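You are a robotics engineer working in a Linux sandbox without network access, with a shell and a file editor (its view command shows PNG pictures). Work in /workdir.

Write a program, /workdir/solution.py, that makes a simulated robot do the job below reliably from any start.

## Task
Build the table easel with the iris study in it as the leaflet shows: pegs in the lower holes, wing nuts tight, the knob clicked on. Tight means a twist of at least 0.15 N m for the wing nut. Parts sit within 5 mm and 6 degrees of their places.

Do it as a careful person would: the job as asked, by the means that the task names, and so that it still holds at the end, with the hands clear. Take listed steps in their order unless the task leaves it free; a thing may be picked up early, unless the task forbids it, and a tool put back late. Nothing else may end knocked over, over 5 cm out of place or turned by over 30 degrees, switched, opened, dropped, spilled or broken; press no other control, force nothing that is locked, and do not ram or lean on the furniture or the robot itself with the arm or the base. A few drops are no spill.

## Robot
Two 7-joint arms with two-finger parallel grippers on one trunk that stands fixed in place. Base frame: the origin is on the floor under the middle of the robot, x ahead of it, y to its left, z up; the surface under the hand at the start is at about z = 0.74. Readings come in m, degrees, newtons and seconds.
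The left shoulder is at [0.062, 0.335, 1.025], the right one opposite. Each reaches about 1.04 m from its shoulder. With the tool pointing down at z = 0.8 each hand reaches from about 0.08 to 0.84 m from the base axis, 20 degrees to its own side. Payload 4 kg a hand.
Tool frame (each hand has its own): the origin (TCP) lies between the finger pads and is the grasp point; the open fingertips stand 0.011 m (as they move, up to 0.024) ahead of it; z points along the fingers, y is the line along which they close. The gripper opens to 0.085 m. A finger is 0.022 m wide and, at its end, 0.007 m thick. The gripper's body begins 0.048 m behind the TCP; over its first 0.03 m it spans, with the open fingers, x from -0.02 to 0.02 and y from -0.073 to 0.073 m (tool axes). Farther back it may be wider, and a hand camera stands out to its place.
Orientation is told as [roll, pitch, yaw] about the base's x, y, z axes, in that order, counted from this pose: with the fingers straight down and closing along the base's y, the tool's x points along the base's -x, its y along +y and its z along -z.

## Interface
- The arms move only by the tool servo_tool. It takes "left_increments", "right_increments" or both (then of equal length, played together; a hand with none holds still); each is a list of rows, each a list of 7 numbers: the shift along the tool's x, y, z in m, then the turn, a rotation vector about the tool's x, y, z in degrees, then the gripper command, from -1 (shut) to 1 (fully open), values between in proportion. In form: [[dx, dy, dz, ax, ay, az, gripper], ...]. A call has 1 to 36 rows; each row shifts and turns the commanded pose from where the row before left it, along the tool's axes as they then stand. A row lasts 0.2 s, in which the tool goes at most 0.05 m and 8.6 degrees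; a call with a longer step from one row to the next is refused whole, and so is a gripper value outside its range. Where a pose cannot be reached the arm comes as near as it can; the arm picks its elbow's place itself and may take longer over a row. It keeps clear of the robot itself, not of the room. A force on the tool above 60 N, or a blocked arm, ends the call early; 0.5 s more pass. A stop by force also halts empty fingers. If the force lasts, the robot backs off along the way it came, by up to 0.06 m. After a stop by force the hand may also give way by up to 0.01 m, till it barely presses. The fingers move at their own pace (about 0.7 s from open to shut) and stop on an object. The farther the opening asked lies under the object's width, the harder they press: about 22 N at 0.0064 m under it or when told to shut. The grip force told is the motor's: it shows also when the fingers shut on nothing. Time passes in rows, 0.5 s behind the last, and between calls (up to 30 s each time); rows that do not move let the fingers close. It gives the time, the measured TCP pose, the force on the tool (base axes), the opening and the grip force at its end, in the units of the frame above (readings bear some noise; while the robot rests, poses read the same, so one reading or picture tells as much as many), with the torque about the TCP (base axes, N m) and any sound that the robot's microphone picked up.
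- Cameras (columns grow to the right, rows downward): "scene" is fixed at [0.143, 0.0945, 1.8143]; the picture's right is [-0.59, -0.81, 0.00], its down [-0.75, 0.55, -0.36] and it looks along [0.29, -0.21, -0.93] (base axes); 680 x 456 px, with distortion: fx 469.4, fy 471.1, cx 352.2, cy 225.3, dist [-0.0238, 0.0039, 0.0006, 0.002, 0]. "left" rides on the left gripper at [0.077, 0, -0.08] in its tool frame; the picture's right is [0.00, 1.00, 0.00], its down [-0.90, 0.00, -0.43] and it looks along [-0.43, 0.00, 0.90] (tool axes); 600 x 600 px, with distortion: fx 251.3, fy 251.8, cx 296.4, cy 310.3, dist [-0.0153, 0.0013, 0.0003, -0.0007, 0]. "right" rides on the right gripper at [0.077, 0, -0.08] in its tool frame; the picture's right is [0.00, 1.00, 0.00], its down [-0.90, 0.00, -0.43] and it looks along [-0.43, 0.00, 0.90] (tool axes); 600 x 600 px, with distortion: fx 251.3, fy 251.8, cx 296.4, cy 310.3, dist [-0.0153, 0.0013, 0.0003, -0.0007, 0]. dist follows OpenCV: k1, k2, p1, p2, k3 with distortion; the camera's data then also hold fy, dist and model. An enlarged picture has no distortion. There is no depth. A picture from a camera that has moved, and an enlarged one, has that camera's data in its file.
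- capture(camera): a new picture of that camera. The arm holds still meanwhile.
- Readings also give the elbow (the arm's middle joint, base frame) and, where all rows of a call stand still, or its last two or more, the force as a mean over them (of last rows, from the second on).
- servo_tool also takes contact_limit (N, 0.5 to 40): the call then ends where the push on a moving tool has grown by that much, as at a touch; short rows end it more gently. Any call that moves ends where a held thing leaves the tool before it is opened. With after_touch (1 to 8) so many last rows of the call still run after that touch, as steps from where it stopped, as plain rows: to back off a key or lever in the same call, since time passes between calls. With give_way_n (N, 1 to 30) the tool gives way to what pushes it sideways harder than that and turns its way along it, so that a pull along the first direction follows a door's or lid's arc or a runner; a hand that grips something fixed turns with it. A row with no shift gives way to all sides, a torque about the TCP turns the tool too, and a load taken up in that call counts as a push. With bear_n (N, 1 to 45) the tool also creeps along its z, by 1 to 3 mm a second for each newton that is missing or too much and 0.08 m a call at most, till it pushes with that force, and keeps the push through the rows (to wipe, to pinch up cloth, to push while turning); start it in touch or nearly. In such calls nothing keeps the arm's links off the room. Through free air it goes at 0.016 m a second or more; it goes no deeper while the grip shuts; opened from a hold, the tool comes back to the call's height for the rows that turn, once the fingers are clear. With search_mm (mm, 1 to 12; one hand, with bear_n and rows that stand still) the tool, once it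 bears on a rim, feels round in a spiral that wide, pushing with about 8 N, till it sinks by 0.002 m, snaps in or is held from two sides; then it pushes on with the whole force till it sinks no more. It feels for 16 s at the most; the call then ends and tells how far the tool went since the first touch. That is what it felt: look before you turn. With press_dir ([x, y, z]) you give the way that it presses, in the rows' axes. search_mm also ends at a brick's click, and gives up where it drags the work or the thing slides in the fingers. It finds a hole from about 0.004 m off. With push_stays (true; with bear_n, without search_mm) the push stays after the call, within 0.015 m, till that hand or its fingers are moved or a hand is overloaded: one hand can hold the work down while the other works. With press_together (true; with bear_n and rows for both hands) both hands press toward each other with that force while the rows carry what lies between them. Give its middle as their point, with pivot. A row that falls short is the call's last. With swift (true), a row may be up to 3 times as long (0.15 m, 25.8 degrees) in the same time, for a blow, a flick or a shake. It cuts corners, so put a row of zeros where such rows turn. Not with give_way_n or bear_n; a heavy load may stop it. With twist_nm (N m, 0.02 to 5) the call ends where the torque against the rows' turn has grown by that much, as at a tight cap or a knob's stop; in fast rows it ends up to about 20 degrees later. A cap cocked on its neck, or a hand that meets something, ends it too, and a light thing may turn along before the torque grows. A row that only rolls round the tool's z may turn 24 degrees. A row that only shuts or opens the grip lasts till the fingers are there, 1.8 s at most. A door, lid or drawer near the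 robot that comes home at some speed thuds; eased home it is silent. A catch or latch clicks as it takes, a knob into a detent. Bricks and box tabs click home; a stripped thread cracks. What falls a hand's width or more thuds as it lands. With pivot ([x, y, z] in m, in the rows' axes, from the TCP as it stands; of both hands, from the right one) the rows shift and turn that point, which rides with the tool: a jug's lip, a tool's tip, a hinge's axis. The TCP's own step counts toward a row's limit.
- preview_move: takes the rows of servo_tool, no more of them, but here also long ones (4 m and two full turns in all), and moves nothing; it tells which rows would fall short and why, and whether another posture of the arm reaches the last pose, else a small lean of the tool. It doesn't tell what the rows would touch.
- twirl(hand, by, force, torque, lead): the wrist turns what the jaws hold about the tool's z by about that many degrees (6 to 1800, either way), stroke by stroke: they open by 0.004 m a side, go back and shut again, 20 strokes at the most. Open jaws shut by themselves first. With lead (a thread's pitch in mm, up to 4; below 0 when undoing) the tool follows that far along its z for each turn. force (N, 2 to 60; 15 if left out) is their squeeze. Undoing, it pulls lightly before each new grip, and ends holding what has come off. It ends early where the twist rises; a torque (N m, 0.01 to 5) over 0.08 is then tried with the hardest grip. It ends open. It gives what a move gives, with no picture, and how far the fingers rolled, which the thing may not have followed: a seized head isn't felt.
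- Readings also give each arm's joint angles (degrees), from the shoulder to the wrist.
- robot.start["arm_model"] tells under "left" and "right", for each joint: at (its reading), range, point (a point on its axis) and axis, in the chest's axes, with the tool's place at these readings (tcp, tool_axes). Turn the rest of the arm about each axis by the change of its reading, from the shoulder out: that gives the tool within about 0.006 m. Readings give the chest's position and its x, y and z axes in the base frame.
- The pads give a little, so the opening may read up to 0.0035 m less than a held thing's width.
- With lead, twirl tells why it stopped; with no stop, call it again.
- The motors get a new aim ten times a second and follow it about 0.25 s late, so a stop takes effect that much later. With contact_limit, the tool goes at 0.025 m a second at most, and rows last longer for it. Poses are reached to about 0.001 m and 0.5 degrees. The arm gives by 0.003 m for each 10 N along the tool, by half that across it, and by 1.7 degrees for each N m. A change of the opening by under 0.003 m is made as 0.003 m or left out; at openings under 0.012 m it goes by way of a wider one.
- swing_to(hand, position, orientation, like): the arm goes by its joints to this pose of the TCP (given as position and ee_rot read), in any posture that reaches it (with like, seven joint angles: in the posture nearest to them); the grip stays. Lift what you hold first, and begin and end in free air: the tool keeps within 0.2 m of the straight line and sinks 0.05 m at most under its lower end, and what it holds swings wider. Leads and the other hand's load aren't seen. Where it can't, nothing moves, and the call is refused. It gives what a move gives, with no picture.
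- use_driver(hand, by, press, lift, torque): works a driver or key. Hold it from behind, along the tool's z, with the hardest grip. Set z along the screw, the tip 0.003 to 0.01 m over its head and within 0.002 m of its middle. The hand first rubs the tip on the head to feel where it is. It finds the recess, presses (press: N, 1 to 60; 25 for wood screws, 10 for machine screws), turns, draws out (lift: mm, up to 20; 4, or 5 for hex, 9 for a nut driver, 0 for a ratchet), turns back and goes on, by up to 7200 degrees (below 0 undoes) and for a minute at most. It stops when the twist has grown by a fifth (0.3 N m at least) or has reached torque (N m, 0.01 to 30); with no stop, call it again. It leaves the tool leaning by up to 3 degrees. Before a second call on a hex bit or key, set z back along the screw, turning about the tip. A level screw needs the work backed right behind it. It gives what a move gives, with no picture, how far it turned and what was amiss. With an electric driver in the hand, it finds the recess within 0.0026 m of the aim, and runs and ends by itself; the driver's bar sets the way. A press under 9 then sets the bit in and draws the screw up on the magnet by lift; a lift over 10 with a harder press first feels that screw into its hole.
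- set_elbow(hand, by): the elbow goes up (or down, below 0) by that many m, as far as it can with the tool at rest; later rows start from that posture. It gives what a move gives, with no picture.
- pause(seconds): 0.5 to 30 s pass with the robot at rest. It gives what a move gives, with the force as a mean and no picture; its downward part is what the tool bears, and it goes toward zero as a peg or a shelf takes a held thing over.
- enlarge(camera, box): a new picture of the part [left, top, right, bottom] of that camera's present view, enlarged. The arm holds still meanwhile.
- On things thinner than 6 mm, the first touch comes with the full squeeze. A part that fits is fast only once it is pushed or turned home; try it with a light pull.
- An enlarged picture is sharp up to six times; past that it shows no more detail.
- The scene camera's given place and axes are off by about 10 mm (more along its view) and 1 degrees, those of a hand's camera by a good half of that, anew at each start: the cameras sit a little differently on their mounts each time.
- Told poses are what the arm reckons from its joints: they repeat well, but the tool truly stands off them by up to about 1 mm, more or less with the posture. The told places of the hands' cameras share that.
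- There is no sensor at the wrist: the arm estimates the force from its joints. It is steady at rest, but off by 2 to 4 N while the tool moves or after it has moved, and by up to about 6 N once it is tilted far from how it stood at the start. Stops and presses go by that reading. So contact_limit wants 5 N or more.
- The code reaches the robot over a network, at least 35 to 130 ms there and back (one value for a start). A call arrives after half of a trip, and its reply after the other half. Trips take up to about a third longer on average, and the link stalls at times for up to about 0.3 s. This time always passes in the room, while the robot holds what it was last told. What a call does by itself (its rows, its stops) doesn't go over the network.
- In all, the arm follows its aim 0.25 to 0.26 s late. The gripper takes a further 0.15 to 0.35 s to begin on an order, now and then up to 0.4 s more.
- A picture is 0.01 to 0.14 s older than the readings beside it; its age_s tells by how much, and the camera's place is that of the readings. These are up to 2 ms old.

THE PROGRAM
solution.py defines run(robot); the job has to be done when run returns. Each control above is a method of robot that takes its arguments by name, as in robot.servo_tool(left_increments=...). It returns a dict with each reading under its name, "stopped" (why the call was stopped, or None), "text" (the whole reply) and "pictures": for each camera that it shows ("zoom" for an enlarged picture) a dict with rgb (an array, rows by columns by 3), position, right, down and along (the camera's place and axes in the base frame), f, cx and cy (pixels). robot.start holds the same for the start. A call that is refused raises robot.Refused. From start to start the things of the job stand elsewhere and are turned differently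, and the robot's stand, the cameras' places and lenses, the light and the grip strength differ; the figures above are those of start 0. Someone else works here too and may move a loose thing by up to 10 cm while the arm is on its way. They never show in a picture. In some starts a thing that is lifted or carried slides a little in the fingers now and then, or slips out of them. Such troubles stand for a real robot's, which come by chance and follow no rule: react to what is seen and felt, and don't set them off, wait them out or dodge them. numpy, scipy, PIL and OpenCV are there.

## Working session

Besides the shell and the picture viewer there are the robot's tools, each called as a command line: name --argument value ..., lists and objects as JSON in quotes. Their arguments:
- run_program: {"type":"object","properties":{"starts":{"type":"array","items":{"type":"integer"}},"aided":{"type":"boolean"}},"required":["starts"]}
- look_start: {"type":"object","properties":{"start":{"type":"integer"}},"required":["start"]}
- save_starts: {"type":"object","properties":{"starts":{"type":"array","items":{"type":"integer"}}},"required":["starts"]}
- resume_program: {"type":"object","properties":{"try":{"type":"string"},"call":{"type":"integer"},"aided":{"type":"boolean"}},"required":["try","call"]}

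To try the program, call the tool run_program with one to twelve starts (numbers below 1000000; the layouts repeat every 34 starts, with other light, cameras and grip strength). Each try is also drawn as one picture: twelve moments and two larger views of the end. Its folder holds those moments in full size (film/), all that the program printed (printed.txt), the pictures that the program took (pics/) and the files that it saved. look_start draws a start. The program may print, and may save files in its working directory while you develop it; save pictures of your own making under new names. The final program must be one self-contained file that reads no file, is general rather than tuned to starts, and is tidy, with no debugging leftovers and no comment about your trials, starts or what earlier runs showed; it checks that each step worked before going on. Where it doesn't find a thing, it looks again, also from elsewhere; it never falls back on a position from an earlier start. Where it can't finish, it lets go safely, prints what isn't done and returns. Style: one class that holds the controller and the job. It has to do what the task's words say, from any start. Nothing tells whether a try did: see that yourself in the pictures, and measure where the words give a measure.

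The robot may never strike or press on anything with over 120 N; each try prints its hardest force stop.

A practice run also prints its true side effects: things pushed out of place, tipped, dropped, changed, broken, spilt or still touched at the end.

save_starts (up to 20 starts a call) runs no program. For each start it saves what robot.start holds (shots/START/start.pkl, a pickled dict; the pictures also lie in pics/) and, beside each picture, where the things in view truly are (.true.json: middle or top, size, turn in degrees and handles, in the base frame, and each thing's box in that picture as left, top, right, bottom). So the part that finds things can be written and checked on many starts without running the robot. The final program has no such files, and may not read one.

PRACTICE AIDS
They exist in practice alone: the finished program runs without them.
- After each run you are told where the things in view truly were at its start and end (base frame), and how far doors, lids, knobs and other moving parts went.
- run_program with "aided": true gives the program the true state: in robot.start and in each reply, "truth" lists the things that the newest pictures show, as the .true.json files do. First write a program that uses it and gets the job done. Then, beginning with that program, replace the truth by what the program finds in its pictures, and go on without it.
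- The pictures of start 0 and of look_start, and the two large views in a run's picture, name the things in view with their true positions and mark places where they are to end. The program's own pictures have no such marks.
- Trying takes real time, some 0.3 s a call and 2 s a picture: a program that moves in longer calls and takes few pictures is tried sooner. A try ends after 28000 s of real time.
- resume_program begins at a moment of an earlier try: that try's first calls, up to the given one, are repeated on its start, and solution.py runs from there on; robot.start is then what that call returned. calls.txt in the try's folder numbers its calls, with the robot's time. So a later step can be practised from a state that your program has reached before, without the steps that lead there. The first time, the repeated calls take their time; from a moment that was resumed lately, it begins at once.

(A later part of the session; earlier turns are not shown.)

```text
truly, at the start (base frame, m): weighted easel sole middle [0.54, 0.009, 0.754], turned 35.0 degrees; easel foot middle [0.543, 0.226, 0.766], turned -43.0 degrees; easel upright middle [0.464, 0.237, 0.749], turned -45.0 degrees; ledge peg middle [0.501, 0.076, 0.747], turned -50.0 degrees; easel foot middle [0.728, -0.004, 0.766], turned -66.0 degrees; easel upright middle [0.763, -0.079, 0.749], turned -41.0 degrees; ledge peg middle [0.557, -0.12, 0.747], turned -24.0 degrees; picture ledge middle [0.858, -0.172, 0.748], turned 140.0 degrees; top rail middle [0.668, -0.232, 0.746], turned 110.0 degrees; easel mast middle [0.437, 0.261, 0.752], turned -135.0 degrees; iris study middle [0.644, 0.188, 0.819], turned -33.0 degrees; picture clamp middle [0.719, 0.125, 0.749], turned -34.0 degrees; brush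 trough middle [0.421, 0.317, 0.748], turned 40.0 degrees; wing nut middle [0.605, -0.059, 0.746], turned -52.0 degrees; wing nut middle [0.382, 0.072, 0.746], turned 15.0 degrees; mast knob middle [0.53, 0.114, 0.748], turned 143.0 degrees
truly, at the end (base frame, m): weighted easel sole middle [0.54, 0.008, 0.754], turned 34.0 degrees; easel foot middle [0.595, 0.051, 0.766], turned -146.0 degrees; easel upright middle [0.598, 0.047, 0.852], turned -148.0 degrees; ledge peg middle [0.592, 0.056, 0.809], turned -147.0 degrees; easel foot middle [0.48, -0.027, 0.766], turned -147.0 degrees; easel upright middle [0.483, -0.031, 0.852], turned -148.0 degrees; ledge peg middle [0.477, -0.022, 0.809], turned -145.0 degrees; picture ledge middle [0.534, 0.017, 0.824], turned -146.0 degrees; top rail middle [0.54, 0.006, 0.936], turned 34.0 degrees; easel mast middle [0.54, 0.007, 0.877], turned 34.0 degrees; iris study middle [0.529, 0.024, 0.895], turned -146.0 degrees; picture clamp middle [0.535, 0.016, 0.972], turned -146.0 degrees; brush trough middle [0.504, 0.063, 0.768], turned 34.0 degrees; wing nut middle [0.598, 0.047, 0.951], turned 69.0 degrees; wing nut middle [0.483, -0.031, 0.951], turned 91.0 degrees; mast knob middle [0.541, 0.006, 1.004], turned 16.0 degrees
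89.8 -7.8] time: 1150.8
[1154 #652]     OFF ['advance', 'advance', 'click_on', 'run_through'] 4.31 0.2 F [-1.  -0.2  9.5] [31.6 40.3 -8.  50.2  5.  89.4 -7.8] time: 1154.3
[1155 #653]     OFF ['advance', 'advance', 'click_on', 'run_through'] 5.71 0.3 F [-1.1 -0.3 11.9] [31.6 40.2 -8.  50.3  5.  89.2 -7.9] time: 1155.4
[1157 #654]     OFF ['advance', 'advance', 'click_on', 'run_through'] 7.02 0.4 F [-1.3 -0.5 13.3] [31.6 40.2 -8.  50.4  5.  89.1 -7.9] time: 1156.6
[1158 #655]     call servo_tool ['advance', 'click_on', 'run_through'] F [-0.8 -1.  15.8] None ['heard: snap'] []
[1158 #655]     OFF ['advance', 'advance', 'click_on', 'run_through'] 7.64 0.5 F [-0.8 -1.  15.8] [31.6 40.  -8.  50.9  5.  88.7 -7.9] time: 1157.7
[1159 #656]     OFF ['advance', 'advance', 'click_on', 'run_through'] 3.06 0.4 F [1.  0.6 0.4] [32.3 41.1 -7.7 44.4  5.2 95.1 -7.8] time: 1159.2
[1161 #658]   easel 592 0.84 [-0.22 -0.09 -0.2   0.92]
[1161 #658]   above knob [63.    0.86] 257.71 [ 0.26  0.08 -0.48  0.11] true 
[1161 #658] PUSHER 8 ('left', 0.036, 4.5, '(0.450,0.004,0.832) tilt 75 dir -71 camup 0.0') cpu 0.28
[1170 #660]     swing 2 left [  -2.    2.   14.   92.   -0.   86. -149.] -> [ -21.   28.  -22.  116.   28.   26. -109.] off [ 3. -1.  4.  0. -3. -1.  3.] 
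[1172 #661]     swing 1 left [ -18.   28.  -18.  116.   24.   25. -106.] -> [-29.  41. -38. 128.  40.  -4. -87.] off [-0.  0. -1. -0. -2.  1.  2.] 
[1174 #662]     swing 1 left [-30.  42. -39. 128.  38.  -4. -84.] -> [-40.  55. -58. 140.  56. -34. -68.] off [-1.  1. -1.  0. -2.  1.  2.] 
[1176 #664]   easel 1149 0.8 [ 0.15  0.73 -0.87  2.65]
[1183 #668]   easel 1128 0.83 [-0.09 -0.22  0.37  0.78]
[1183 #668]   pushed; easel moved [ 0.09  0.78 -0.49] 0.2
[1183 #668] PUSHER 8 ('left', 0.036, 3.3, '(0.572,0.083,0.831) tilt 75 dir -56 camup 0.0') cpu 0.28
[1186 #670]   easel 867 0.8 [ 1.03  0.49 -0.78 -2.93]
[1194 #674]   easel 885 0.81 [-0.69  0.08  0.49 -6.17]
[1194 #674]   pushed; easel moved [ 0.27  1.47 -0.29] 0.52
[1199 #676]     swing 1 left [-48.  57. -59. 130.  55. -30. -72.] -> [-40.  43. -44. 120.  41.  -1. -91.] off [-0.  0. -0.  0. -5. -0.  5.] 
[1201 #677]     swing 1 left [-40.  44. -44. 120.  36.  -1. -86.] -> [ -32.   30.  -30.  111.   27.   28. -111.] off [ 1. -1.  2.  0. -3. -1.  3.] 
[1205 #678]     swing 2 left [ -30.   29.  -27.  111.   25.   27. -108.] -> [ -15.    2.    0.   92.    0.   86. -150.] off [-6.  0. -6. -0.  0.  0. -0.] 
The easel is built.
[1205 #678] END cpu 140.46 wall 1458.33 MB 372

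start 87: the program ran to its end; ended at 1293 s after 742 calls; force stops 0; side effects: none; picture: runs/050_start87/film.png
truly, at the start (base frame, m): weighted easel sole middle [0.687, -0.119, 0.754], turned -28.0 degrees; easel foot middle [0.569, -0.023, 0.766], turned -43.0 degrees; easel upright middle [0.522, 0.007, 0.749], turned -41.0 degrees; ledge peg middle [0.593, -0.289, 0.747], turned -57.0 degrees; easel foot middle [0.629, -0.211, 0.766], turned -142.0 degrees; easel upright middle [0.887, -0.261, 0.749], turned -29.0 degrees; ledge peg middle [0.557, -0.234, 0.747], turned -27.0 degrees; picture ledge middle [1.0, -0.359, 0.748], turned -9.0 degrees; top rail middle [0.772, -0.472, 0.746], turned 101.0 degrees; easel mast middle [0.499, 0.051, 0.752], turned -135.0 degrees; iris study middle [0.708, 0.05, 0.819], turned -63.0 degrees; picture clamp middle [0.475, -0.137, 0.749], turned -105.0 degrees; brush trough middle [0.487, 0.101, 0.748], turned 49.0 degrees; wing nut middle [0.82, -0.229, 0.746], turned -119.0 degrees; wing nut middle [0.411, -0.094, 0.746], turned 65.0 degrees; mast knob middle [0.333, -0.053, 0.748], turned -106.0 degrees
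truly, at the end (base frame, m): weighted easel sole middle [0.638, -0.148, 0.754], turned -48.0 degrees; easel foot middle [0.588, -0.099, 0.766], turned -49.0 degrees; easel upright middle [0.592, -0.096, 0.852], turned -49.0 degrees; ledge peg middle [0.678, -0.207, 0.809], turned -46.0 degrees; easel foot middle [0.682, -0.203, 0.766], turned -49.0 degrees; easel upright middle [0.686, -0.2, 0.852], turned -50.0 degrees; ledge peg middle [0.584, -0.103, 0.809], turned -47.0 degrees; picture ledge middle [0.631, -0.155, 0.824], turned -48.0 degrees; top rail middle [0.639, -0.148, 0.936], turned 133.0 degrees; easel mast middle [0.639, -0.148, 0.877], turned -47.0 degrees; iris study middle [0.624, -0.162, 0.895], turned -48.0 degrees; picture clamp middle [0.632, -0.156, 0.972], turned -47.0 degrees; brush trough middle [0.59, -0.191, 0.768], turned -48.0 degrees; wing nut middle [0.685, -0.2, 0.951], turned -98.0 degrees; wing nut middle [0.591, -0.096, 0.951], turned 6.0 degrees; mast knob middle [0.64, -0.148, 1.004], turned -112.0 degrees
] true 
[1232 #717]     OFF ['advance', 'advance', 'click_on', 'run_through'] 3.63 0.38 F [0.1 1.5 6.2] [ 18.6  44.4   4.7  41.8  -3.5  93.7 119.3] time: 1231.8
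[1233 #718]     OFF ['advance', 'advance', 'click_on', 'run_through'] 4.99 0.46 F [0.4 1.3 7.8] [ 18.6  44.2   4.7  42.2  -3.5  93.4 119.4] time: 1233.0
[1234 #719]     OFF ['advance', 'advance', 'click_on', 'run_through'] 6.35 0.43 F [ 0.4  1.3 10.4] [ 18.7  44.3   4.7  42.   -3.4  93.4 119.3] time: 1234.2
[1235 #720]     OFF ['advance', 'advance', 'click_on', 'run_through'] 7.7 0.43 F [ 0.5  1.1 11.5] [ 18.7  44.2   4.7  42.3  -3.4  93.2 119.4] time: 1235.4
[1237 #721]     OFF ['advance', 'advance', 'click_on', 'run_through'] 9.39 0.52 F [ 0.2  1.3 12.7] [ 18.7  44.    4.7  42.6  -3.4  93.  119.4] time: 1236.6
[1238 #722]     OFF ['advance', 'advance', 'click_on', 'run_through'] 10.83 0.64 F [ 0.2  1.1 15.5] [ 18.7  44.    4.7  42.6  -3.4  92.9 119.3] time: 1237.8
[1239 #723]     call servo_tool ['advance', 'click_on', 'run_through'] F [ 0.9  1.7 15.4] None ['heard: snap'] []
[1239 #723]     OFF ['advance', 'advance', 'click_on', 'run_through'] 11.32 0.62 F [ 0.9  1.7 15.4] [ 18.7  44.    4.6  42.9  -3.4  92.7 119.3] time: 1238.9
[1242 #726]   easel 630 0.86 [-0.05 -0.07  0.7  -0.61]
[1242 #726]   above knob [63.   0.9] 257.5 [-0.83 -0.02 -0.38  8.86] true 
[1242 #726] PUSHER 8 ('right', 0.036, 3.7, '(0.655,-0.230,0.832) tilt 75 dir 42 camup -0.0') cpu 0.28
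[1258 #728]     swing 3 right [ 18.  42.   4.  30.  -3. 108. 119.] -> [ -44.   31.  -29.  120. -101.   51. -118.] off [ 1. -0.  2.  0. -0.  1.  0.] 
[1260 #730]   easel 986 0.68 [ 0.69 -3.04 -1.23  5.89]
[1267 #734]   easel 990 0.69 [-0.15  0.2  -0.14 -0.69]
[1267 #734]   pushed; easel moved [ 0.58 -2.5  -1.37] 0.3
[1267 #734] PUSHER 8 ('right', 0.036, 3.0, '(0.553,-0.126,0.831) tilt 75 dir 58 camup -0.0') cpu 0.3
[1270 #736]   easel 651 0.6 [ 0.92  0.7   0.16 -7.52]
[1270 #736]   easel 652 0.6 [-0.   -0.01  0.   -0.04]
[1270 #736]   easel 652 0.6 [ 0.    0.01 -0.01  0.04]
[1280 #740]   easel 656 0.67 [-0.36 -0.13 -0.32 46.62]
[1280 #740]   pushed; easel moved [ 0.41  2.36 -0.18] 1.06
[1288 #741]     swing 2 right [ -33.   65.  -21.  130. -108.   60.  -72.] -> [-69.  39. -50. 110. -48.  74.  22.] off [ 0. -1.  1.  0. -1.  1.  1.] 
[1293 #742]     swing 2 right [-69.  38. -49. 110. -48.  74.  22.] -> [-105.   13.  -80.   90.   13.   88.  115.] off [ 1. -1.  2.  0. -1. -0.  1.] 
The easel is built.
[1293 #742] END cpu 155.99 wall 1572.57 MB 366
```

```bash
cd /workdir; grep "^With" runs/050_start*/printed.txt | cut -c10-170 | sed 's/printed.txt://' | uniq -c
```

```text
      1 start76/With 0 parts in place: the upright is not where it was.
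      3 start76/With 0 parts in place: the sole slipped out of the fingers.
      1 start76/With 2 parts in place: the foot does not go into its seat.
      1 start76/With 3 parts in place: the upright slipped out of the fingers.
      1 start76/With 3 parts in place: the peg is not where it was.
      1 start76/With 3 parts in place: the clamp is not where it was.
      1 start76/With 6 parts in place: the peg does not go into its seat.
      7 start76/With 9 parts in place: the right arm was stopped: stopped in row 3 (right hand): the arm was blocked (hand on something outside); the command
      1 start76/With 9 parts in place: the right arm was stopped: stopped in row 2 (right hand): the arm was blocked (hand on something outside); the command
      1 start76/With 9 parts in place: the right arm was stopped: stopped in row 3 (right hand): the arm was blocked (hand on something outside); the command
      3 start76/With 9 parts in place: the right arm was stopped: stopped in row 2 (right hand): the arm was blocked (hand on something outside); the command
      1 start76/With 9 parts in place: the right arm was stopped: stopped in row 3 (right hand): the arm was blocked (hand on something outside); the command
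     10 start76/With 9 parts in place: the right arm was stopped: stopped in row 2 (right hand): the arm was blocked (hand on something outside); the command
      1 start77/With 9 parts in place: the nut slipped out of the fingers.
      2 start77/With 11 parts in place: the nut slipped out of the fingers.
      1 start77/With 11 parts in place: the nut sits askew in the fingers.
      1 start78/With 11 parts in place: the nut sits askew in the fingers.
      1 start79/With 0 parts in place: the foot slipped out of the fingers.
      2 start79/With 4 parts in place: swing_to was refused: it found no way there; nothing moved.
      1 start79/With 10 parts in place: the nut sits askew in the fingers.
      4 start79/With 11 parts in place: there is no way to bring the nut to its seat.
      1 start79/With 11 parts in place: the nut is not to be found.
      3 start79/With 11 parts in place: there is no way to bring the nut to its seat.
      1 start79/With 11 parts in place: the nut is not to be found.
      1 start80/With 7 parts in place: the trough slipped out of the fingers.
      1 start80/With 12 parts in place: the mast slipped out of the fingers.
      2 start80/With 12 parts in place: the mast does not go through the sole.
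      2 start80/With 12 parts in place: the peg is not home.
      1 start81/With 3 parts in place: the upright did not come between the fingers.
      1 start82/With 5 parts in place: the peg does not go into its seat.
      1 start82/With 12 parts in place: the mast does not go through the sole.
      7 start82/With 12 parts in place: the peg is not home.
      1 start82/With 12 parts in place: the mast did not come between the fingers.
      1 start82/With 12 parts in place: the mast does not go through the sole.
      1 start83/With 11 parts in place: the nut slipped out of the fingers.
      3 start83/With 11 parts in place: the nut is not to be found.
      1 start84/With 6 parts in place: the peg does not go into its seat.
      1 start84/With 8 parts in place: the ledge did not come between the fingers.
      1 start84/With 11 parts in place: the nut does not go into its seat.
      1 start85/With 0 parts in place: the table and the leaflet cannot be made out.
      2 start85/With 0 parts in place: the nut is not where it was.
      1 start85/With 0 parts in place: the fingers met something on their way to the upright.
      1 start85/With 0 parts in place: the upright lies otherwise than it seemed.
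      1 start85/With 0 parts in place: the upright slipped out of the fingers.
      1 start85/With 0 parts in place: the nut is not where it was.
      6 start85/With 6 parts in place: the nut is not where it was.
      3 start85/With 10 parts in place: the nut slipped out of the fingers.
      3 start85/With 11 parts in place: the nut is not to be found.
      1 start87/With 10 parts in place: the clamp is not where it was.
```

```bash
cd /workdir && cat src/n_move.py
```

```text
    # ------------------------------------------------------------ moving the arms

    def call(self, control, **arguments):
        try:
            reply = getattr(self.robot, control)(**arguments)
        except self.robot.Refused as refusal:
            raise Trouble(f'{control} was refused: {refusal}')
        if 'left_position' in reply:
            self.reply = reply
        self.clicked |= bool(re.search('heard:.*(snap|click)', reply['text']))
        return reply

    def reading(self, hand, name):
        return np.array(self.reply[f'{hand.name}_{name}'], float)

    def tool(self, hand):
        return pose_from_reading(self.reading(hand, 'position'), self.reading(hand, 'ee_rot'))

    def joints(self, hand):
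        return self.reading(hand, 'joint angles')

    def other(self, hand):
        return self.hands[hand is self.hands[0]]

    def follow(self, hand, poses, **options):
        """Leads the tool through the poses, a row for each; tells why it stopped early, if it did."""
        rows, way = [], [hand.aim]
        for pose in poses:
            for station in straight(way[-1], pose, 0.049, 8.5):
                change = inverse(way[-1]) @ station
                step, spin = change[:3, 3].round(4), np.degrees(rotation_vector(change[:3, :3])).round(2)
                rows.append([*step.tolist(), *spin.tolist(), 2 * hand.opening / WIDE_OPEN - 1])
                way.append(way[-1] @ nudge([*step, *np.radians(spin)]))
        stopped = None
        for first in range(0, len(rows), 36):
            reply = self.call('servo_tool', **{f'{hand.name}_increments': rows[first:first + 36]}, **options)
            stopped = reply['stopped']
            if not stopped and 'out of reach' in reply['text'] and apart(self.tool(hand), way[first:first + 37][-1])[0] > 0.01:
                stopped = OUT_OF_REACH
            if stopped:
                break
        tool, hand.aim = self.tool(hand), way[-1]
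        if stopped:
            fine = [between(a, b, share) for a, b in zip(way, way[1:]) for share in np.linspace(0, 1, 21)]
            hand.aim = min(fine, key=lambda pose: np.abs(pose - tool).sum())
        distance, angle = apart(hand.aim, tool)
        length = sum(np.linalg.norm(row[:3]) + np.linalg.norm(row[3:6]) * MM for row in rows)
        hand.doubt += 0.01 + (length / 0.15) ** 2 + bool(stopped)
        if (distance > 0.003 or angle > 2) and np.linalg.norm(self.reading(hand, 'force')) < 5:
            hand.aim, hand.doubt = tool, 1.0
        elif not options and not stopped and length > 0.0025 and distance < 0.003:
            hand.doubt /= 1 + hand.doubt
            hand.aim = between(hand.aim, tool, hand.doubt)
        self.feel_load(hand)
        return stopped

    def feel_load(self, hand):
        """Makes sure that the fingers still hold what they took."""
        part, opening = hand.load, self.reading(hand, 'opening')
        if part is None:
            return
        part.pose = self.tool(hand) @ hand.hold
        if opening < hand.width - 0.004:
            if opening > 0.001:
                opening = self.call('pause', seconds=1.0)[f'{hand.name}_opening']
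            if opening > 0.001:
                hand.width = float(opening)
                raise Trouble(f'the {part.name} has tipped in the fingers')
            hand.load = None
            self.lose(part)
            raise Trouble(f'the {part.name} slipped out of the fingers')

    def go(self, hand, pose, pace=0.04, **options):
        return self.follow(hand, straight(hand.aim, pose, pace), **options)

    def push(self, hand, pose):
        """Moves gently toward a pose till something is firmly in the way; tells how far short the tool stays."""
        left = np.inf
        for _ in range(5):
            stopped = self.go(hand, pose, 0.005, contact_limit=TOUCH)
            before, left = left, apart(self.tool(hand), pose)[0]
            if not stopped or left < 0.0025 or before - left < 0.001:
                break
        return left

    def twist(self, hand, rows, **options):
        """Rolls the tool about its z and works the jaws; each row is an angle and an opening. Tells how far it got."""
        increments = [[0, 0, 0, 0, 0, float(angle), 2 * opening / WIDE_OPEN - 1] for angle, opening in rows]
        stopped = self.call('servo_tool', **{f'{hand.name}_increments': increments}, **options)['stopped']
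        angle = sum(angle for angle, _ in rows)
        if stopped:
            angle = (heading((inverse(hand.aim) @ self.tool(hand))[:3, 0]) + 90) % 360 - 90
        hand.aim, hand.opening = self.tool(hand) if stopped else hand.aim @ turn('z', angle), rows[-1][1]
        return angle, stopped

    def set_jaws(self, hand, opening):
        hand.opening = float(np.clip(opening, 0, WIDE_OPEN))
        self.follow(hand, [hand.aim])

    def swing(self, hand, pose, joints, splits=3):
        """Goes by the joints; a way that bows far from the straight line, or is refused, is split in halves."""
        start = self.joints(hand)
        way = forward(hand.arm, np.linspace(start, joints, 13))[0][:, :3, 3]
        line = np.linspace(way[0], way[-1], 40)
        bow = np.linalg.norm(way[:, None] - line, axis=2).min(1).max()
        reply = None
        if not splits or bow < 0.1 and way[:, 2].min() > line[:, 2].min() - 0.03:
            try:
                reply = self.call('swing_to', hand=hand.name, position=pose[:3, 3].tolist(), orientation=angles_of(pose),
                                  like=joints.tolist())
            except Trouble:
                if splits < 2:
                    raise
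        if reply is None:
            middle = (start + joints) / 2
            self.swing(hand, forward(hand.arm, middle)[0], middle, splits - 1)
            self.swing(hand, pose, joints, splits - 1)
            return
        hand.aim, hand.doubt = self.tool(hand), 3.0
        self.feel_load(hand)
        if reply['stopped']:
            raise Trouble(f"the {hand.name} arm was stopped: {reply['stopped']}")

    def arm_boxes(self, hand, joints=None):
        joints = self.joints(hand) if joints is None else joints
        return np.concatenate([placed(hand_boxes(hand.opening), forward(hand.arm, joints)[0])[0],
                               link_boxes(hand.arm, joints)[0]])

    def is_free(self, hand, stations, fixed, room=0.02):
        """Whether the arm and its load keep clear on the way from posture to posture."""
        path = np.concatenate([np.linspace(a, b, 2 * len(by_joints(hand.arm, a, b)) + 1)
                               for a, b in zip(stations, stations[1:])])
        tools = forward(hand.arm, path)[0]
        links = link_boxes(hand.arm, path)
        movers = placed(hand_boxes(hand.opening if hand.load is None else hand.width), tools)
        gap = clearance(links[:, 1:], fixed, 0.03)
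        if hand.load is not None:
            load = placed(hand.load.sort.form.hull, tools @ hand.hold)
            gap = np.minimum(gap, [clearance(a[None], b, 0.03)[0] for a, b in zip(load, links)])
            movers = np.concatenate([movers, load], 1)
        gap = np.min([gap, clearance(movers, fixed, 0.03), lowest(movers) - self.height], 0)
        gone = np.cumsum(np.append(0, np.abs(np.diff(movers[:, :, 3], axis=0)).max((1, 2))))
        ends = np.minimum(gap[[0, -1]], room / 2) - 0.002
        needed = np.minimum(room, np.minimum(ends[0] + 4 * room * gone, ends[1] + 4 * room * (gone[-1] - gone)))
        return bool((gap >= needed).all())

    def raised(self, hand, joints, by):
        """A posture near this one with the tool higher, and drawn in where the arm is too short."""
        start = forward(hand.arm, joints)[0]
        end = moved(start, by * UP)
        wrist = end[:3, 3] - end[:3, 2] * hand.arm.lengths[2] - hand.arm.shoulder
        spare = np.sqrt(max(0.71 ** 2 - wrist[2] ** 2, 0)) - np.hypot(*wrist[:2])
        path = track(hand.arm, joints, straight(start, moved(end, min(spare, 0) * unit(wrist * (1, 1, 0)))))
        return joints if path is None else path[-1]

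    def detours(self, hand, start, end):
        """Postures to go by, the shortest ways first."""
        yield []
        rises = (0, 0.06, 0.13, 0.21, 0.3)
        before, after = ([self.raised(hand, joints, by) if by else joints for by in rises] for joints in (start, end))
        for i, k in sorted(itertools.product(range(5), repeat=2), key=sum)[1:]:
            yield [before[i]] * (i > 0) + [after[k]] * (k > 0)
        for _ in range(120):
            a, b = before[self.random.integers(5)], after[self.random.integers(5)]
            middle = a + (b - a) * self.random.uniform(0, 1, 7) + self.random.normal(0, 20, 7)
            middle[1] -= self.random.uniform(0, 25)
            yield [a, np.clip(middle, hand.arm.range[:, 0] + 12, hand.arm.range[:, 1] - 12), b]

    def travel(self, hand, pose, joints):
        """Takes the tool through free air to a pose, in about this posture; where the arm strays, plans anew from there."""
        fixed = np.concatenate([self.obstacles(hand.load), self.arm_boxes(self.other(hand))])
        for attempt in range(4):
            start = self.joints(hand)
            ways = (vias for room in (0.02, 0.008) for vias in self.detours(hand, start, joints)
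                    if self.is_free(hand, [start, *vias, joints], fixed, room))
            vias = next(ways, None)
            if vias is None:
                break
            queue, now = [], start
            for number, (a, b) in enumerate(zip([start, *vias], [*vias, joints])):
                tools = list(forward(hand.arm, by_joints(hand.arm, a, b))[0])
                tools[-1] = pose if number == len(vias) else tools[-1]
                path = None if attempt else track(hand.arm, now, tools)
                if path is not None and np.abs(path[-1] - b).max() < 35 and path[:, 5].min() * path[:, 5].max() > 0:
                    queue, now = queue + tools + tools[-1:], path[-1]
                    continue
                if not self.run_through(hand, queue, OUT_OF_REACH) or not self.is_free(hand, [self.joints(hand), b], fixed, 0.008):
                    queue = []
                    break
                self.swing(hand, tools[-1], b)
                queue, now = [], self.joints(hand)
            self.run_through(hand, queue, OUT_OF_REACH)
            distance, angle = apart(self.tool(hand), pose)
            if distance < 0.005 and angle < 3 and (attempt > 1 or np.abs(self.joints(hand) - joints).max() < 50):
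                return
        raise Trouble(f'the {hand.name} arm finds no free way')

    def run_through(self, hand, poses, excuse=None):
        """Leads the tool through the poses; any stop but the one excused is a trouble. Tells whether it got through."""
        stopped = self.follow(hand, poses) if poses else None
        if stopped and stopped != excuse:
            raise Trouble(f'the {hand.name} arm was stopped: {stopped}')
        return not stopped
```

```bash
cd /workdir && sed -n 1,116p src/s_handle.py
```

```text
    # ------------------------------------------------------------ taking parts and laying them down

    def pick(self, move):
        """Takes a part from the table and lifts it."""
        hand, part, opening = move.hand, move.part, min(move.width + FINGER_ROOM, WIDE_OPEN)
        self.park(self.other(hand))
        hand.opening = min(hand.opening, opening)
        planned = part.pose @ move.tool
        self.travel(hand, moved(planned, LIFT * UP), move.pick)
        if not self.look_over(hand, part):
            raise Trouble(f'the {part.name} lies otherwise than it seemed')
        self.glance()
        part.shunned.append((hand, move.tool))
        tool = part.pose @ move.tool
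        way = [moved(tool, height * UP) for height in (0.05, 0.03, 0.015, 0.0)]
        gap = clearance(placed(hand_boxes(move.width, FINGER_ROOM), way), self.obstacles(part)).min()
        if gap < -0.0007 or track(hand.arm, self.joints(hand), way) is None:
            raise Trouble(f'the {part.name} has to be taken in another way')
        hand.opening, hand.escape = opening, [way[1], hand.aim]
        self.run_through(hand, [hand.aim, *straight(hand.aim, way[0], 0.02), *straight(way[0], way[1], 0.007)])
        graze = GRAZE * is_by_wings(move)
        if self.push(hand, moved(tool, -graze * UP)) > 0.003 + graze:
            raise Trouble(f'the fingers met something on their way to the {part.name}')
        if not self.grip(move, Record(pose=part.pose, grasp=move.tool, joints=move.pick)):
            self.lose(part)
            raise Trouble(f'the {part.name} did not come between the fingers')
        self.run_through(hand, [moved(hand.aim, height * UP) for height in (0.004, 0.01, 0.025, 0.045, LIFT)])
        hand.escape = []

    def grip(self, move, origin):
        """Shuts the fingers on a part, which may be laid back at its origin; tells whether it has come between them."""
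        hand, opening = move.hand, move.hand.opening
        for asked in (move.width - 0.005, 0.0) if is_by_wings(move) else (0.0,):
            self.set_jaws(hand, asked)
            if not -0.0035 < self.reading(hand, 'opening') - move.width < 0.002:
                self.set_jaws(hand, opening)
                return False
        slip = inverse(self.tool(hand)) @ move.part.pose @ move.tool
        hand.hold = nudge((slip[0, 3], 0, slip[2, 3], 0, rotation_vector(slip[:3, :3])[1], 0)) @ inverse(move.tool)
        hand.load, hand.width, hand.origin = move.part, move.width, origin
        return True

    def hand_over(self, move):
        """Lets one hand pick a part up and hold it out, and the other take it."""
        giver, hand, part = move.giving.hand, move.hand, move.part
        self.pick(move.giving)
        self.travel(giver, move.giving.goal @ move.giving.tool, move.giving.place)
        if not self.check_hold(giver):
            raise Trouble(f'the {part.name} sits askew in the fingers')
        self.set_jaws(hand, move.width + 2 * FINGER_ROOM)
        self.travel(hand, part.pose @ move.tool @ shift(0, 0, -LIFT), move.pick)
        view = self.picture(hand, apply(part.pose, corners(part.sort.form.bounds)), 20)
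        self.refit([view], [part], shift(*self.centre(part)), (1.5, 1.5, 1.5, 0.7, 0.7, 0.7), [], 0.004)
        tool, hand.escape = part.pose @ move.tool, [hand.aim]
        gap = clearance(placed(hand_boxes(hand.opening), tool), placed(hand_boxes(giver.width), giver.aim)[0])[0]
        if (gap < 0.002 or self.push(hand, tool) > 0.003
                or not self.grip(move, Record(pose=move.goal, grasp=move.tool, joints=move.place))):
            raise Trouble(f'the {part.name} cannot be handed over')
        hand.escape = []
        self.let_go(giver, -LIFT * giver.aim[:3, 2])

    def fit_hold(self, hand, views):
        """Finds how a part sits in the fingers, where it may have slid or tipped; the first view is that hand's own."""
        part, view = hand.load, views[0]
        part.pose = held = view.tool @ hand.hold
        pace = min(np.ptp(part.sort.form.bounds, axis=1).max() / 8, 0.008)
        tip = 13 if part.name == 'nut' else 7 if part.sort.small else 4
        starts = [shift(*way * pace) for way in np.array([(1, 0, 0), (-1, 0, 0), (0, 0, 1), (0, 0, -1)])]
        starts += [turn('y', side * tip * times) for times in (1, 2, 0.25, 0.5)[:2 * len(views)] for side in (-1, 1)]
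        pads = view.tool @ shift(0, 0, fingertip(hand.width) - 0.008)
        roll = 8 if part.name == 'nut' and hand.width > 0.02 else 0.4
        for _ in range(3):
            pivot = frame(pads[:3, :3], self.centre(part)) if part.sort.small else pads
            result = self.refit(views, [part], pivot, (3, 0.4, 3, roll, 4, roll), starts, 0.6 * pace)
            if result.count <= 8 or result.share > (0.55 if part.sort.small else 0.72):
                break
            starts = [shift(x * pace, 0, z * pace) @ turn('y', angle * 2 * tip) for x, z, angle in self.random.normal(size=(20, 3))]
        if result.count > 8 and result.share < 0.45:
            part.pose = held
            return False
        part.pose = unrolled(part.pose, held) if part.name == 'nut' else part.pose
        hand.hold = inverse(view.tool) @ part.pose
        return True

    def check_hold(self, hand, around=np.zeros((0, 3))):
        """Measures anew how a part sits in the fingers; returns the view if it can be made out."""
        points = apply(self.tool(hand) @ hand.hold, corners(hand.load.sort.form.bounds))
        view = self.picture(hand, np.vstack([points, around]), 20)
        return view if self.fit_hold(hand, [view]) else None

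    def let_go(self, hand, way_out):
        part, hand.load = hand.load, None
        part.pose, hand.escape = self.tool(hand) @ hand.hold, [moved(hand.aim, way_out)]
        self.set_jaws(hand, hand.width + FINGER_ROOM)
        self.run_through(hand, [moved(hand.aim, way_out * share) for share in (0.06, 0.15, 0.3, 0.5, 0.75, 1)])
        hand.escape = []

    def lay(self, hand, goal, grasp, joints, lean=np.eye(4)):
        """Sets the held part down on the table, where it rights itself from its lean."""
        part = hand.load
        self.bring(hand, moved(goal @ grasp, LIFT * UP), joints)
        tool = goal @ inverse(hand.hold) if self.check_hold(hand) else goal @ grasp
        if apart(tool, goal @ grasp)[1] > 15 or track(hand.arm, self.joints(hand), straight(hand.aim, tool)) is None:
            tool = goal @ grasp
        spare = min(lowest(placed(hand_boxes(hand.width), tool))[0] - FLOOR_ROOM,
                    lowest(placed(part.sort.form.hull, tool @ hand.hold))[0] + 0.001) - self.height
        tool, hand.escape = moved(tool, -min(spare, 0.001) * UP), [hand.aim]
        above = moved(tool, 0.05 * UP)
        self.run_through(hand, straight(hand.aim, above) + straight(above, moved(tool, 0.02 * UP), 0.015))
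        self.push(hand, tool)
        self.let_go(hand, LIFT * UP)
        drift = self.centre(part) - apply(goal, part.sort.form.middle)
        part.pose, part.layings = moved(goal @ inverse(lean), drift * (1, 1, 0)), part.layings + 1
        self.look_over(hand, part)
```

```bash
cd /workdir && grep -v "  meas\|OFF\|  swing\|  easel " runs/050_start76/printed.txt | cut -c1-200 | sed -n '/PLAN 7/,$p' | head -60; ls runs/050_start76/film
```

```text
[954 #541] PLAN 7 trough left seat 0.6 w 34 (0.519,0.286,0.765) tilt 0 dir -131 camup 0.0 | (0.537,0.139,0.785) tilt 0 dir 56 camup -0.0 cpu 0.78
[966 #544]   look trough mark 0.83 True share 0.85 scores [142, 69] up [0. 0. 1.] moved [ 0.08 -0.54] 0.05 true 
[966 #544]   verify left 
[966 #545]   verify scene (trough 0.81), ledge 0.94, rail 0.88, nut 0.80, nut 0.81, mast 0.81, study 0.94, clamp 0.81, (knob 0.88)
[976 #551]   hold True 435 0.92 slid [-0.82  0.42 -0.26] [ 0.08 -0.47  0.19] true 
[979 #554]   insight [  0.     2.04 326.04 465.26]
[989 #563]   drive trough offset [0. 0.] is [0.23 0.  ] aim-tool [-0.17  0.05] true 
[991 #564]   push drive left 2.41 F [-1.5 -1.1  2.4]
[995 #568]   seated True trough [306.     0.84] [0.75 0.82 0.04] [-0.07  0.13 -0.16] true 
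[995 #568] PLAN 8 rail right stage 3.39 w 28 (0.763,-0.205,0.768) tilt 15 dir -50 camup -0.3 | (0.715,-0.019,0.768) tilt 15 dir -40 camup -0.3 cpu 3.36
[1008 #571]   look rail mark 0.96 True share 0.97 scores [119] up [0. 0. 1.] moved [-0.71  0.99] 0.04 true 
[1008 #572]   verify scene (ledge 0.00), (rail 0.00), nut 0.86, nut 0.84, mast 0.90, study 0.94, clamp 0.88, (knob 1.00)
[1018 #578]   hold True 261 0.9 slid [-1.73  0.35 -0.01] [ 0.12 -0.85  0.01] true 
[1024 #583]   look rail mark 0.97 True share 1.0 scores [126] up [0. 0. 1.] moved [-2.77 -0.05] 0.26 true 
[1024 #583]   verify right 
[1024 #583] PLAN 8 ledge right stage 7.97 w 41 (0.966,-0.148,0.774) tilt 45 dir 30 camup 0.7 | (0.882,-0.186,0.774) tilt 45 dir -30 camup 0.7 cpu 0.6
[1030 #585]   look ledge mark 0.95 True share 0.93 scores [110, 22, 23, 64] up [-0.  0.  1.] moved [-0.79  2.56] 0.25 true 
[1030 #586]   verify scene (ledge 0.00), rail 0.83, nut 0.86, nut 0.84, mast 0.90, study 0.92, clamp 0.84, (knob 1.00)
[1042 #592]   hold True 355 0.98 slid [0.56 0.12 1.9 ] [0.15 0.17 0.11] true 
[1048 #597]   look ledge mark 0.93 True share 0.92 scores [116, 24, 33, 78] up [0. 0. 1.] moved [-1.41  0.23] 0.13 true 
[1048 #597] PLAN 8 ledge right seat 4.13 w 58 (0.818,-0.330,0.767) tilt 45 dir 60 camup -0.7 | (0.485,0.043,0.844) tilt 45 dir 30 camup -0.7 cpu 0.08
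[1053 #599]   look ledge mark 0.91 True share 0.95 scores [170, 65, 67, 111] up [0. 0. 1.] moved [ 0.26 -2.37] 0.18 true 
[1053 #600]   verify scene ledge 0.95, rail 0.80, nut 0.92, nut 0.80, mast 0.90, study 0.94, clamp 0.80, knob 0.85
[1073 #607]   hold True 245 0.94 slid [ 1.1  -0.07  7.  ] [0.04 4.06 0.35] true 
[1077 #610]   insight [  0.     8.2    9.55 224.09]
[1085 #616]   slant 0 [0. 0.] (-5, 3) holes now [ 0.54 -1.39 29.11] [ 0.54 -0.97 29.06] tops [-69.36   0.39] [70.56  0.62]
[1089 #619]   REHOLD True 326 0.94 [-2.56  0.05 -2.07] [-0.05 -2.42 -0.02]
[1091 #620]   slant 0 [ 0.6 -0.1] (-5, 3) holes now [0.99 0.8  1.08] [1.21 0.33 8.3 ] tops [-69.33   0.79] [70.13  0.51]
[1095 #623]   REHOLD True 341 0.94 [-1.93  0.15 -1.69] [-0.04 -1.89 -0.08]
[1098 #624]   slant 0 [-0.9  0.1] (-5, 3) holes now [ 1.08 -0.23  2.27] [1.32 0.2  9.98] tops [-69.57   1.14] [69.89  0.48]
[1102 #627]   slant 1 [0. 0.] (-9, -4.5) holes now [-1.11 -0.23 -4.33] [-0.87 -0.12  3.5 ] tops [-69.64   0.87] [69.81  0.52]
[1104 #630]   slant 0 [0. 0.] (-18, -18) holes now [-0.34  0.36 -9.12] [-0.22  0.14 -3.7 ] tops [-70.09   0.58] [70.03  0.54]
[1106 #631]   drive ledge offset [0. 0.] is [0.04 0.01] aim-tool [ 0.13 -0.07] true 
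[1111 #632]   push drive left 1.91 F [ 0.9 -0.4  1.5]
[1115 #636]   seated True ledge [182.     0.96] [ 0.53  0.33 -0.55] [1.62 0.06 0.  ] true 
[1115 #636] PLAN 9 rail right seat 1.9 w 28 (0.722,-0.027,0.768) tilt 15 dir -40 camup -0.3 | (0.541,0.064,0.957) tilt 15 dir 31 camup -0.3 cpu 0.61
[1124 #638]     call servo_tool ['pick', 'travel', 'run_through'] F [0.1 1.6 1.1] stopped in row 3 (right hand): the arm was blocked (hand on something  [] []
With 9 parts in place: the right arm was stopped: stopped in row 3 (right hand): the arm was blocked (hand on something outside); the commanded pose is now the measured one.
[1124 #638] PLAN 9 rail right seat 1.64 w 28 (0.722,-0.027,0.768) tilt 15 dir -40 camup -0.3 | (0.541,0.064,0.957) tilt 15 dir 31 camup -0.3 cpu 0.06
[1126 #639]     call servo_tool ['pick', 'travel', 'run_through'] F [-0.5  2.5  3. ] stopped in row 3 (right hand): the arm was blocked (hand on something  [] []
With 9 parts in place: the right arm was stopped: stopped in row 3 (right hand): the arm was blocked (hand on something outside); the commanded pose is now the measured one.
[1126 #639] PLAN 9 rail right seat 1.64 w 28 (0.722,-0.027,0.768) tilt 15 dir -40 camup -0.3 | (0.541,0.064,0.957) tilt 15 dir 31 camup -0.3 cpu 0.06
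[1128 #640]     call servo_tool ['pick', 'travel', 'run_through'] F [-0.7  1.7  3.2] stopped in row 3 (right hand): the arm was blocked (hand on something  [] []
With 9 parts in place: the right arm was stopped: stopped in row 3 (right hand): the arm was blocked (hand on something outside); the commanded pose is now the measured one.
[1128 #640] PLAN 9 rail right seat 1.64 w 28 (0.722,-0.027,0.768) tilt 15 dir -40 camup -0.3 | (0.541,0.064,0.957) tilt 15 dir 31 camup -0.3 cpu 0.06
[1130 #641]     call servo_tool ['pick', 'travel', 'run_through'] F [-1.3  1.5  3.3] stopped in row 3 (right hand): the arm was blocked (hand on something  [] []
With 9 parts in place: the right arm was stopped: stopped in row 3 (right hand): the arm was blocked (hand on something outside); the commanded pose is now the measured one.
[1130 #641] PLAN 9 rail right seat 1.64 w 28 (0.722,-0.027,0.768) tilt 15 dir -40 camup -0.3 | (0.541,0.064,0.957) tilt 15 dir 31 camup -0.3 cpu 0.06
[1131 #642]     call servo_tool ['pick', 'travel', 'run_through'] F [-0.6  1.7  3.2] stopped in row 3 (right hand): the arm was blocked (hand on something  [] []
With 9 parts in place: the right arm was stopped: stopped in row 3 (right hand): the arm was blocked (hand on something outside); the commanded pose is now the measured one.
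[1131 #642] PLAN 9 rail right seat 1.64 w 28 (0.722,-0.027,0.768) tilt 15 dir -40 camup -0.3 | (0.541,0.064,0.957) tilt 15 dir 31 camup -0.3 cpu 0.07
[1133 #643]     call servo_tool ['pick', 'travel', 'run_through'] F [-1.   2.2  2.8] stopped in row 3 (right hand): the arm was blocked (hand on something  [] []
With 9 parts in place: the right arm was stopped: stopped in row 3 (right hand): the arm was blocked (hand on something outside); the commanded pose is now the measured one.
[1133 #643] PLAN 9 rail right seat 1.64 w 28 (0.722,-0.027,0.768) tilt 15 dir -40 camup -0.3 | (0.541,0.064,0.957) tilt 15 dir 31 camup -0.3 cpu 0.06
[1135 #644]     call servo_tool ['pick', 'travel', 'run_through'] F [-1.1  2.4  4.2] stopped in row 3 (right hand): the arm was blocked (hand on something  [] []
With 9 parts in place: the right arm was stopped: stopped in row 3 (right hand): the arm was blocked (hand on something outside); the commanded pose is now the measured one.
[1135 #644] PLAN 9 rail right seat 1.64 w 28 (0.722,-0.027,0.768) tilt 15 dir -40 camup -0.3 | (0.541,0.064,0.957) tilt 15 dir 31 camup -0.3 cpu 0.06
[1137 #645]     call servo_tool ['pick', 'travel', 'run_through'] F [-0.8  1.7  4.5] stopped in row 2 (right hand): the arm was blocked (hand on something  [] []
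With 9 parts in place: the right arm was stopped: stopped in row 2 (right hand): the arm was blocked (hand on something outside); the commanded pose is now the measured one.
[1137 #645] PLAN 9 rail right seat 1.64 w 28 (0.722,-0.027,0.768) tilt 15 dir -40 camup -0.3 | (0.541,0.064,0.957) tilt 15 dir 31 camup -0.3 cpu 0.06
00_0s.png
01_64s.png
02_94s.png
03_155s.png
04_194s.png
05_294s.png
06_366s.png
07_507s.png
08_628s.png
09_866s.png
10_1018s.png
11_1165s.png
```

View /workdir/runs/050_start76/film.png

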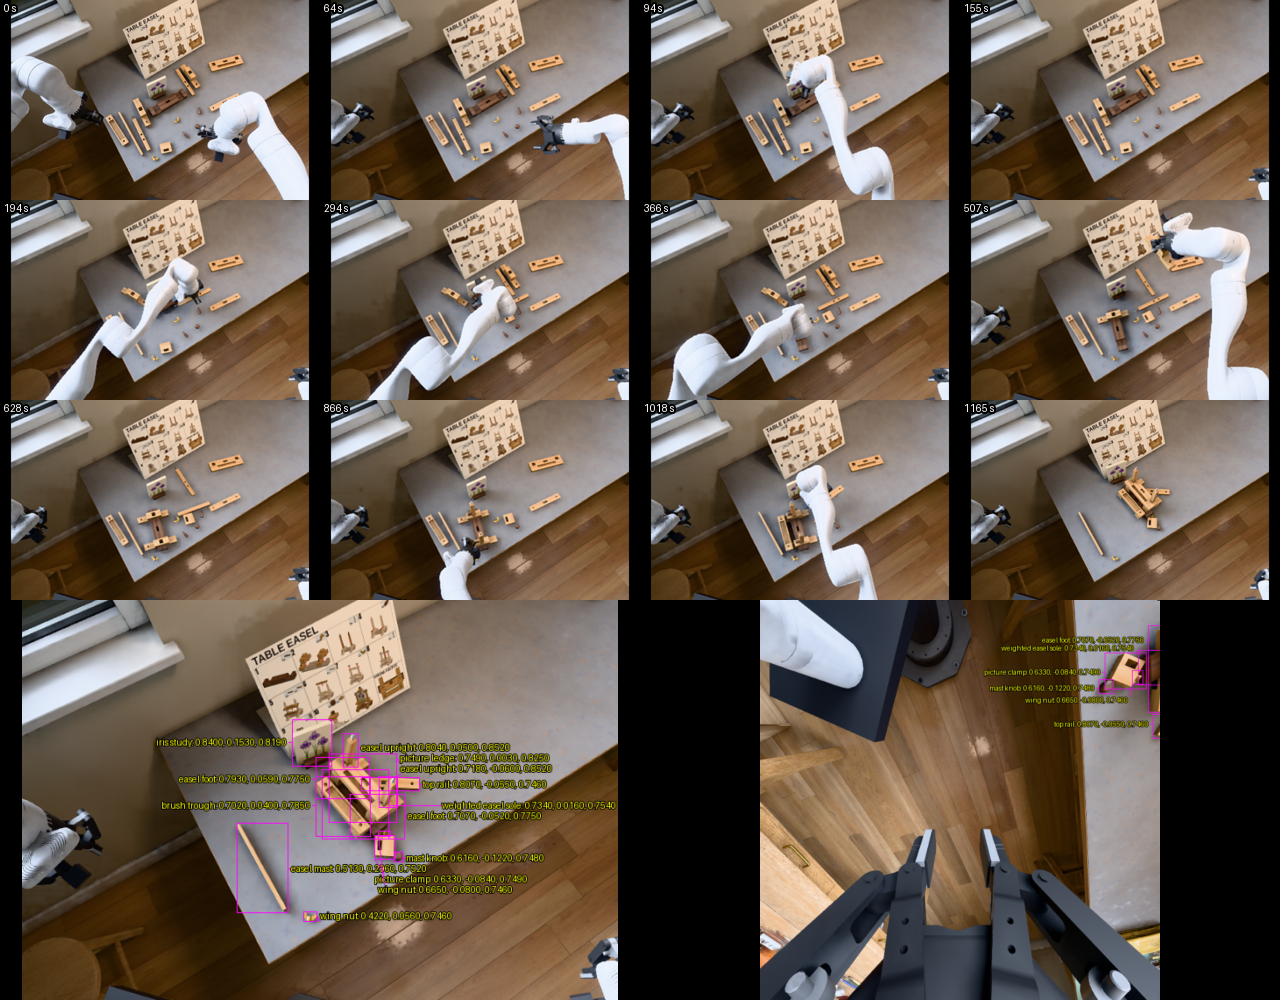

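```bash
cd /workdir && sed -n '632,642p' runs/050_start76/calls.txt | cut -c1-300; grep -n "#63[3-9]\]" runs/050_start76/printed.txt | cut -c1-260; ls runs/050_start76/state6*.pkl; sed -n 1,75p dev/log.py
```

```text
632 1110.8 s servo_tool
633 1110.9 s enlarge
634 1113.1 s servo_tool
635 1114.9 s servo_tool
636 1115.0 s enlarge
637 1122.3 s swing_to
638 1124.2 s servo_tool
639 1126.0 s servo_tool
640 1127.8 s servo_tool
641 1129.5 s servo_tool
642 1131.3 s servo_tool
420:[1111 #633]   meas drive off [ 0.92 -0.1  -0.92] [-0.13 -0.08 -0.32] part [166.     0.93] mates [18.  1.] [73.    0.96] F [ 0.9 -0.4  1.5]
421:[1115 #636]   seated True ledge [182.     0.96] [ 0.53  0.33 -0.55] [1.62 0.06 0.  ] true 
422:[1115 #636] PLAN 9 rail right seat 1.9 w 28 (0.722,-0.027,0.768) tilt 15 dir -40 camup -0.3 | (0.541,0.064,0.957) tilt 15 dir 31 camup -0.3 cpu 0.61
423:[1122 #637]     swing 3 right [ 97.  41.  67. 134.  46. -30. 106.] -> [ 30.  63.  -0.  31.  14.  82. 108.] off [ 0.  0.  1. -1. -1.  0.  0.] 
424:[1124 #638]     call servo_tool ['pick', 'travel', 'run_through'] F [0.1 1.6 1.1] stopped in row 3 (right hand): the arm was blocked (hand on something  [] []
426:[1124 #638] PLAN 9 rail right seat 1.64 w 28 (0.722,-0.027,0.768) tilt 15 dir -40 camup -0.3 | (0.541,0.064,0.957) tilt 15 dir 31 camup -0.3 cpu 0.06
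427:[1126 #639]     call servo_tool ['pick', 'travel', 'run_through'] F [-0.5  2.5  3. ] stopped in row 3 (right hand): the arm was blocked (hand on something  [] []
429:[1126 #639] PLAN 9 rail right seat 1.64 w 28 (0.722,-0.027,0.768) tilt 15 dir -40 camup -0.3 | (0.541,0.064,0.957) tilt 15 dir 31 camup -0.3 cpu 0.06
runs/050_start76/state636.pkl
runs/050_start76/state638.pkl
runs/050_start76/state639.pkl
runs/050_start76/state640.pkl
runs/050_start76/state641.pkl
runs/050_start76/state642.pkl
runs/050_start76/state643.pkl
runs/050_start76/state644.pkl
runs/050_start76/state645.pkl
runs/050_start76/state646.pkl
runs/050_start76/state647.pkl
runs/050_start76/state648.pkl
runs/050_start76/state649.pkl
runs/050_start76/state650.pkl
runs/050_start76/state651.pkl
runs/050_start76/state652.pkl
runs/050_start76/state653.pkl
runs/050_start76/state654.pkl
runs/050_start76/state655.pkl
runs/050_start76/state656.pkl
runs/050_start76/state657.pkl
runs/050_start76/state658.pkl
runs/050_start76/state659.pkl
runs/050_start76/state660.pkl

import traceback,sys
np.set_printoptions(suppress=True,linewidth=220)
_fit=fit
LAST=[None]; T0=time.time()
def fit(arrange,spread,reaches,others,start=None):
    r=_fit(arrange,spread,reaches,others,start); r.sights=[(v,cam,f,T,others(k,v)) for k,v,cam,f,T in arrange(r.numbers)]; LAST[0]=r; return r
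_Base=EaselBuilder
WALL=4500
STOP_AT=99
class Quit(BaseException): pass
class EaselBuilder(_Base):
    calls=0; truth=(); resumed=False; quit=False
    def __init__(s,robot):
        if 'arm_model' in robot.start and len(robot.start.get('pictures',{}))==3 and robot.start['time']<.1: super().__init__(robot)
        else:
            load_state(s,open('/workdir/dev/resume.txt').read().strip()); s.robot=robot; s.resumed=True
            if 'left_position' in robot.start: s.reply=robot.start
    def survey(s):
        if s.resumed: s.resumed=False; return
        try: s.tb(super().survey)
        finally:
            s.log('survey done; missing',[p.name for p in s.missing()],'mounts',*[np.r_[h.mount[:3,3]*1e3,np.degrees(rotation_vector(h.mount[:3,:3]))] for h in s.hands])
    def log(s,*a):
        print(f"[{s.reply['time']:.0f} #{s.calls}]",*[np.round(x,2) if isinstance(x,(np.ndarray,float)) else x for x in a])
    def call(s,control,**a):
        if time.time()-T0>WALL and not s.quit:
            s.quit=True; s.log('WALL LIMIT'); raise Quit()
        s.calls+=1; r=super().call(control,**a)
        if 'truth' in r: s.truth=r['truth']; s.watch()
        extra=[l for l in r['text'].split('\n') if not l.startswith(('left_','right_','chest','time','left joints','right joints'))]
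        if control not in('enlarge','capture') and (r['stopped'] or 'heard' in r['text'] or 'short' in r['text']):
            h=s.hands['right_increments' in a or a.get('hand')=='right']
            s.log('    call',control,[f.name for f in traceback.extract_stack()[-6:-1] if f.name not in('call','follow','go')][-3:],'F',s.reading(h,'force'),str(r['stopped'])[:70],re.findall('heard:[^\n]*',r['text']),[l[:200] for l in extra if 'short' in l])
        return r
    def watch(s):
        if s.site is None or s.done<6: return
        s.pegs=getattr(s,'pegs',{})
        for k in s.truth:
            if k['name'] in('ledge peg','picture ledge'):
                c=apply(inverse(s.site),k['centre'])*1e3; key=k['name'],k['name']=='ledge peg' and c[0]>0
                v=np.r_[c,(k['yaw']-heading(s.site[:3,0])+90)%180-90,k['tilt']]
                if 55<c[2]<90 and abs(c[1])<30 and (key not in s.pegs or abs(v[2]-s.pegs[key][2])>.9 or abs(v[3:]-s.pegs[key][3:]).max()>2.5):
                    s.pegs[key]=v; s.log('    TRUE',k['name'],v.round(1))
    def draw(s,r,tag):
        views={id(v):v for v,*_ in r.sights}
        for i,v in enumerate(views.values()):
            old=v.pose; v.pose=next(c for vv,c,*_ in r.sights if vv is v)
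            cv2.imwrite(f'f{s.calls:04d}_{tag}{i or ""}.jpg',draw_fit(v,[(f,T,o) for vv,_,f,T,o in r.sights if vv is v],label=f'{tag} t={s.reply["time"]:.0f} n={r.count} {r.share:.2f}'),[cv2.IMWRITE_JPEG_QUALITY,88]); v.pose=old
    def terr(s,p):
        c=s.centre(p); T=[(np.array(k['centre'])-c) for k in s.truth if TRUE_NAMES.get(k['name'])==p.name]
        return min(T,key=np.linalg.norm)*1e3 if T else ''
    def advance(s):
        dump_state(s,f'state{s.calls}.pkl'); t=time.process_time()
        if s.done>=STOP_AT: raise Quit()
        try: super().advance()
        except Trouble: raise
        except Exception: s.bug()
    def choose_site(s):
        t=time.process_time(); super().choose_site(); s.log('site',s.site[:2,3],heading(s.site[:3,0]),'done',s.done,'cpu',time.process_time()-t)
    def plan(s):
        t=time.process_time(); m=super().plan()
        if m.tool is None: s.log('PLAN shove',m.part.name,m.hand.name,float(m.cost),tdesc(m.way[1]),tdesc(m.way[2])); return m
        s.log('PLAN',s.done,m.part.name,m.hand.name,'seat' if m.step else 'stage',float(m.cost),'w',round(m.width*1e3),tdesc(m.part.pose@m.tool),'|',tdesc(m.goal@m.tool),'cpu',time.process_time()-t); return m
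    def rated(s,name,pose,views,sag=0.,without=None):
        g=super().rated(name,pose,views,sag,without); who=sys._getframe(1).f_code.co_name
        if sys._getframe(3).f_code.co_name=='look_over' or sys._getframe(2).f_code.co_name=='look_over' and who!='verify':
            g.fit=LAST[0]; g.was=pose; s.gs.append(g)
        elif who=='verify':
            s.vs.append(f"{name} {g.mark:.2f}" if g.sighted else f"({name} {g.share:.2f})")
        return g
    def likeliest(s,p,views,sag=0.):
        s.gs=[]; g=super().likeliest(p,views,sag)
        if s.gs: s.log('  look',p.name,'mark',g.mark,g.sighted,'share',float(g.share),'scores',[round(x.score) for x in s.gs],'up',g.pose[2,:3],'moved',(g.pose-g.was)[:2,3]*1e3,apart(g.pose,g.was)[1],'true',s.terr(g)); s.draw(g.fit,'look_'+p.name)
        return g
```

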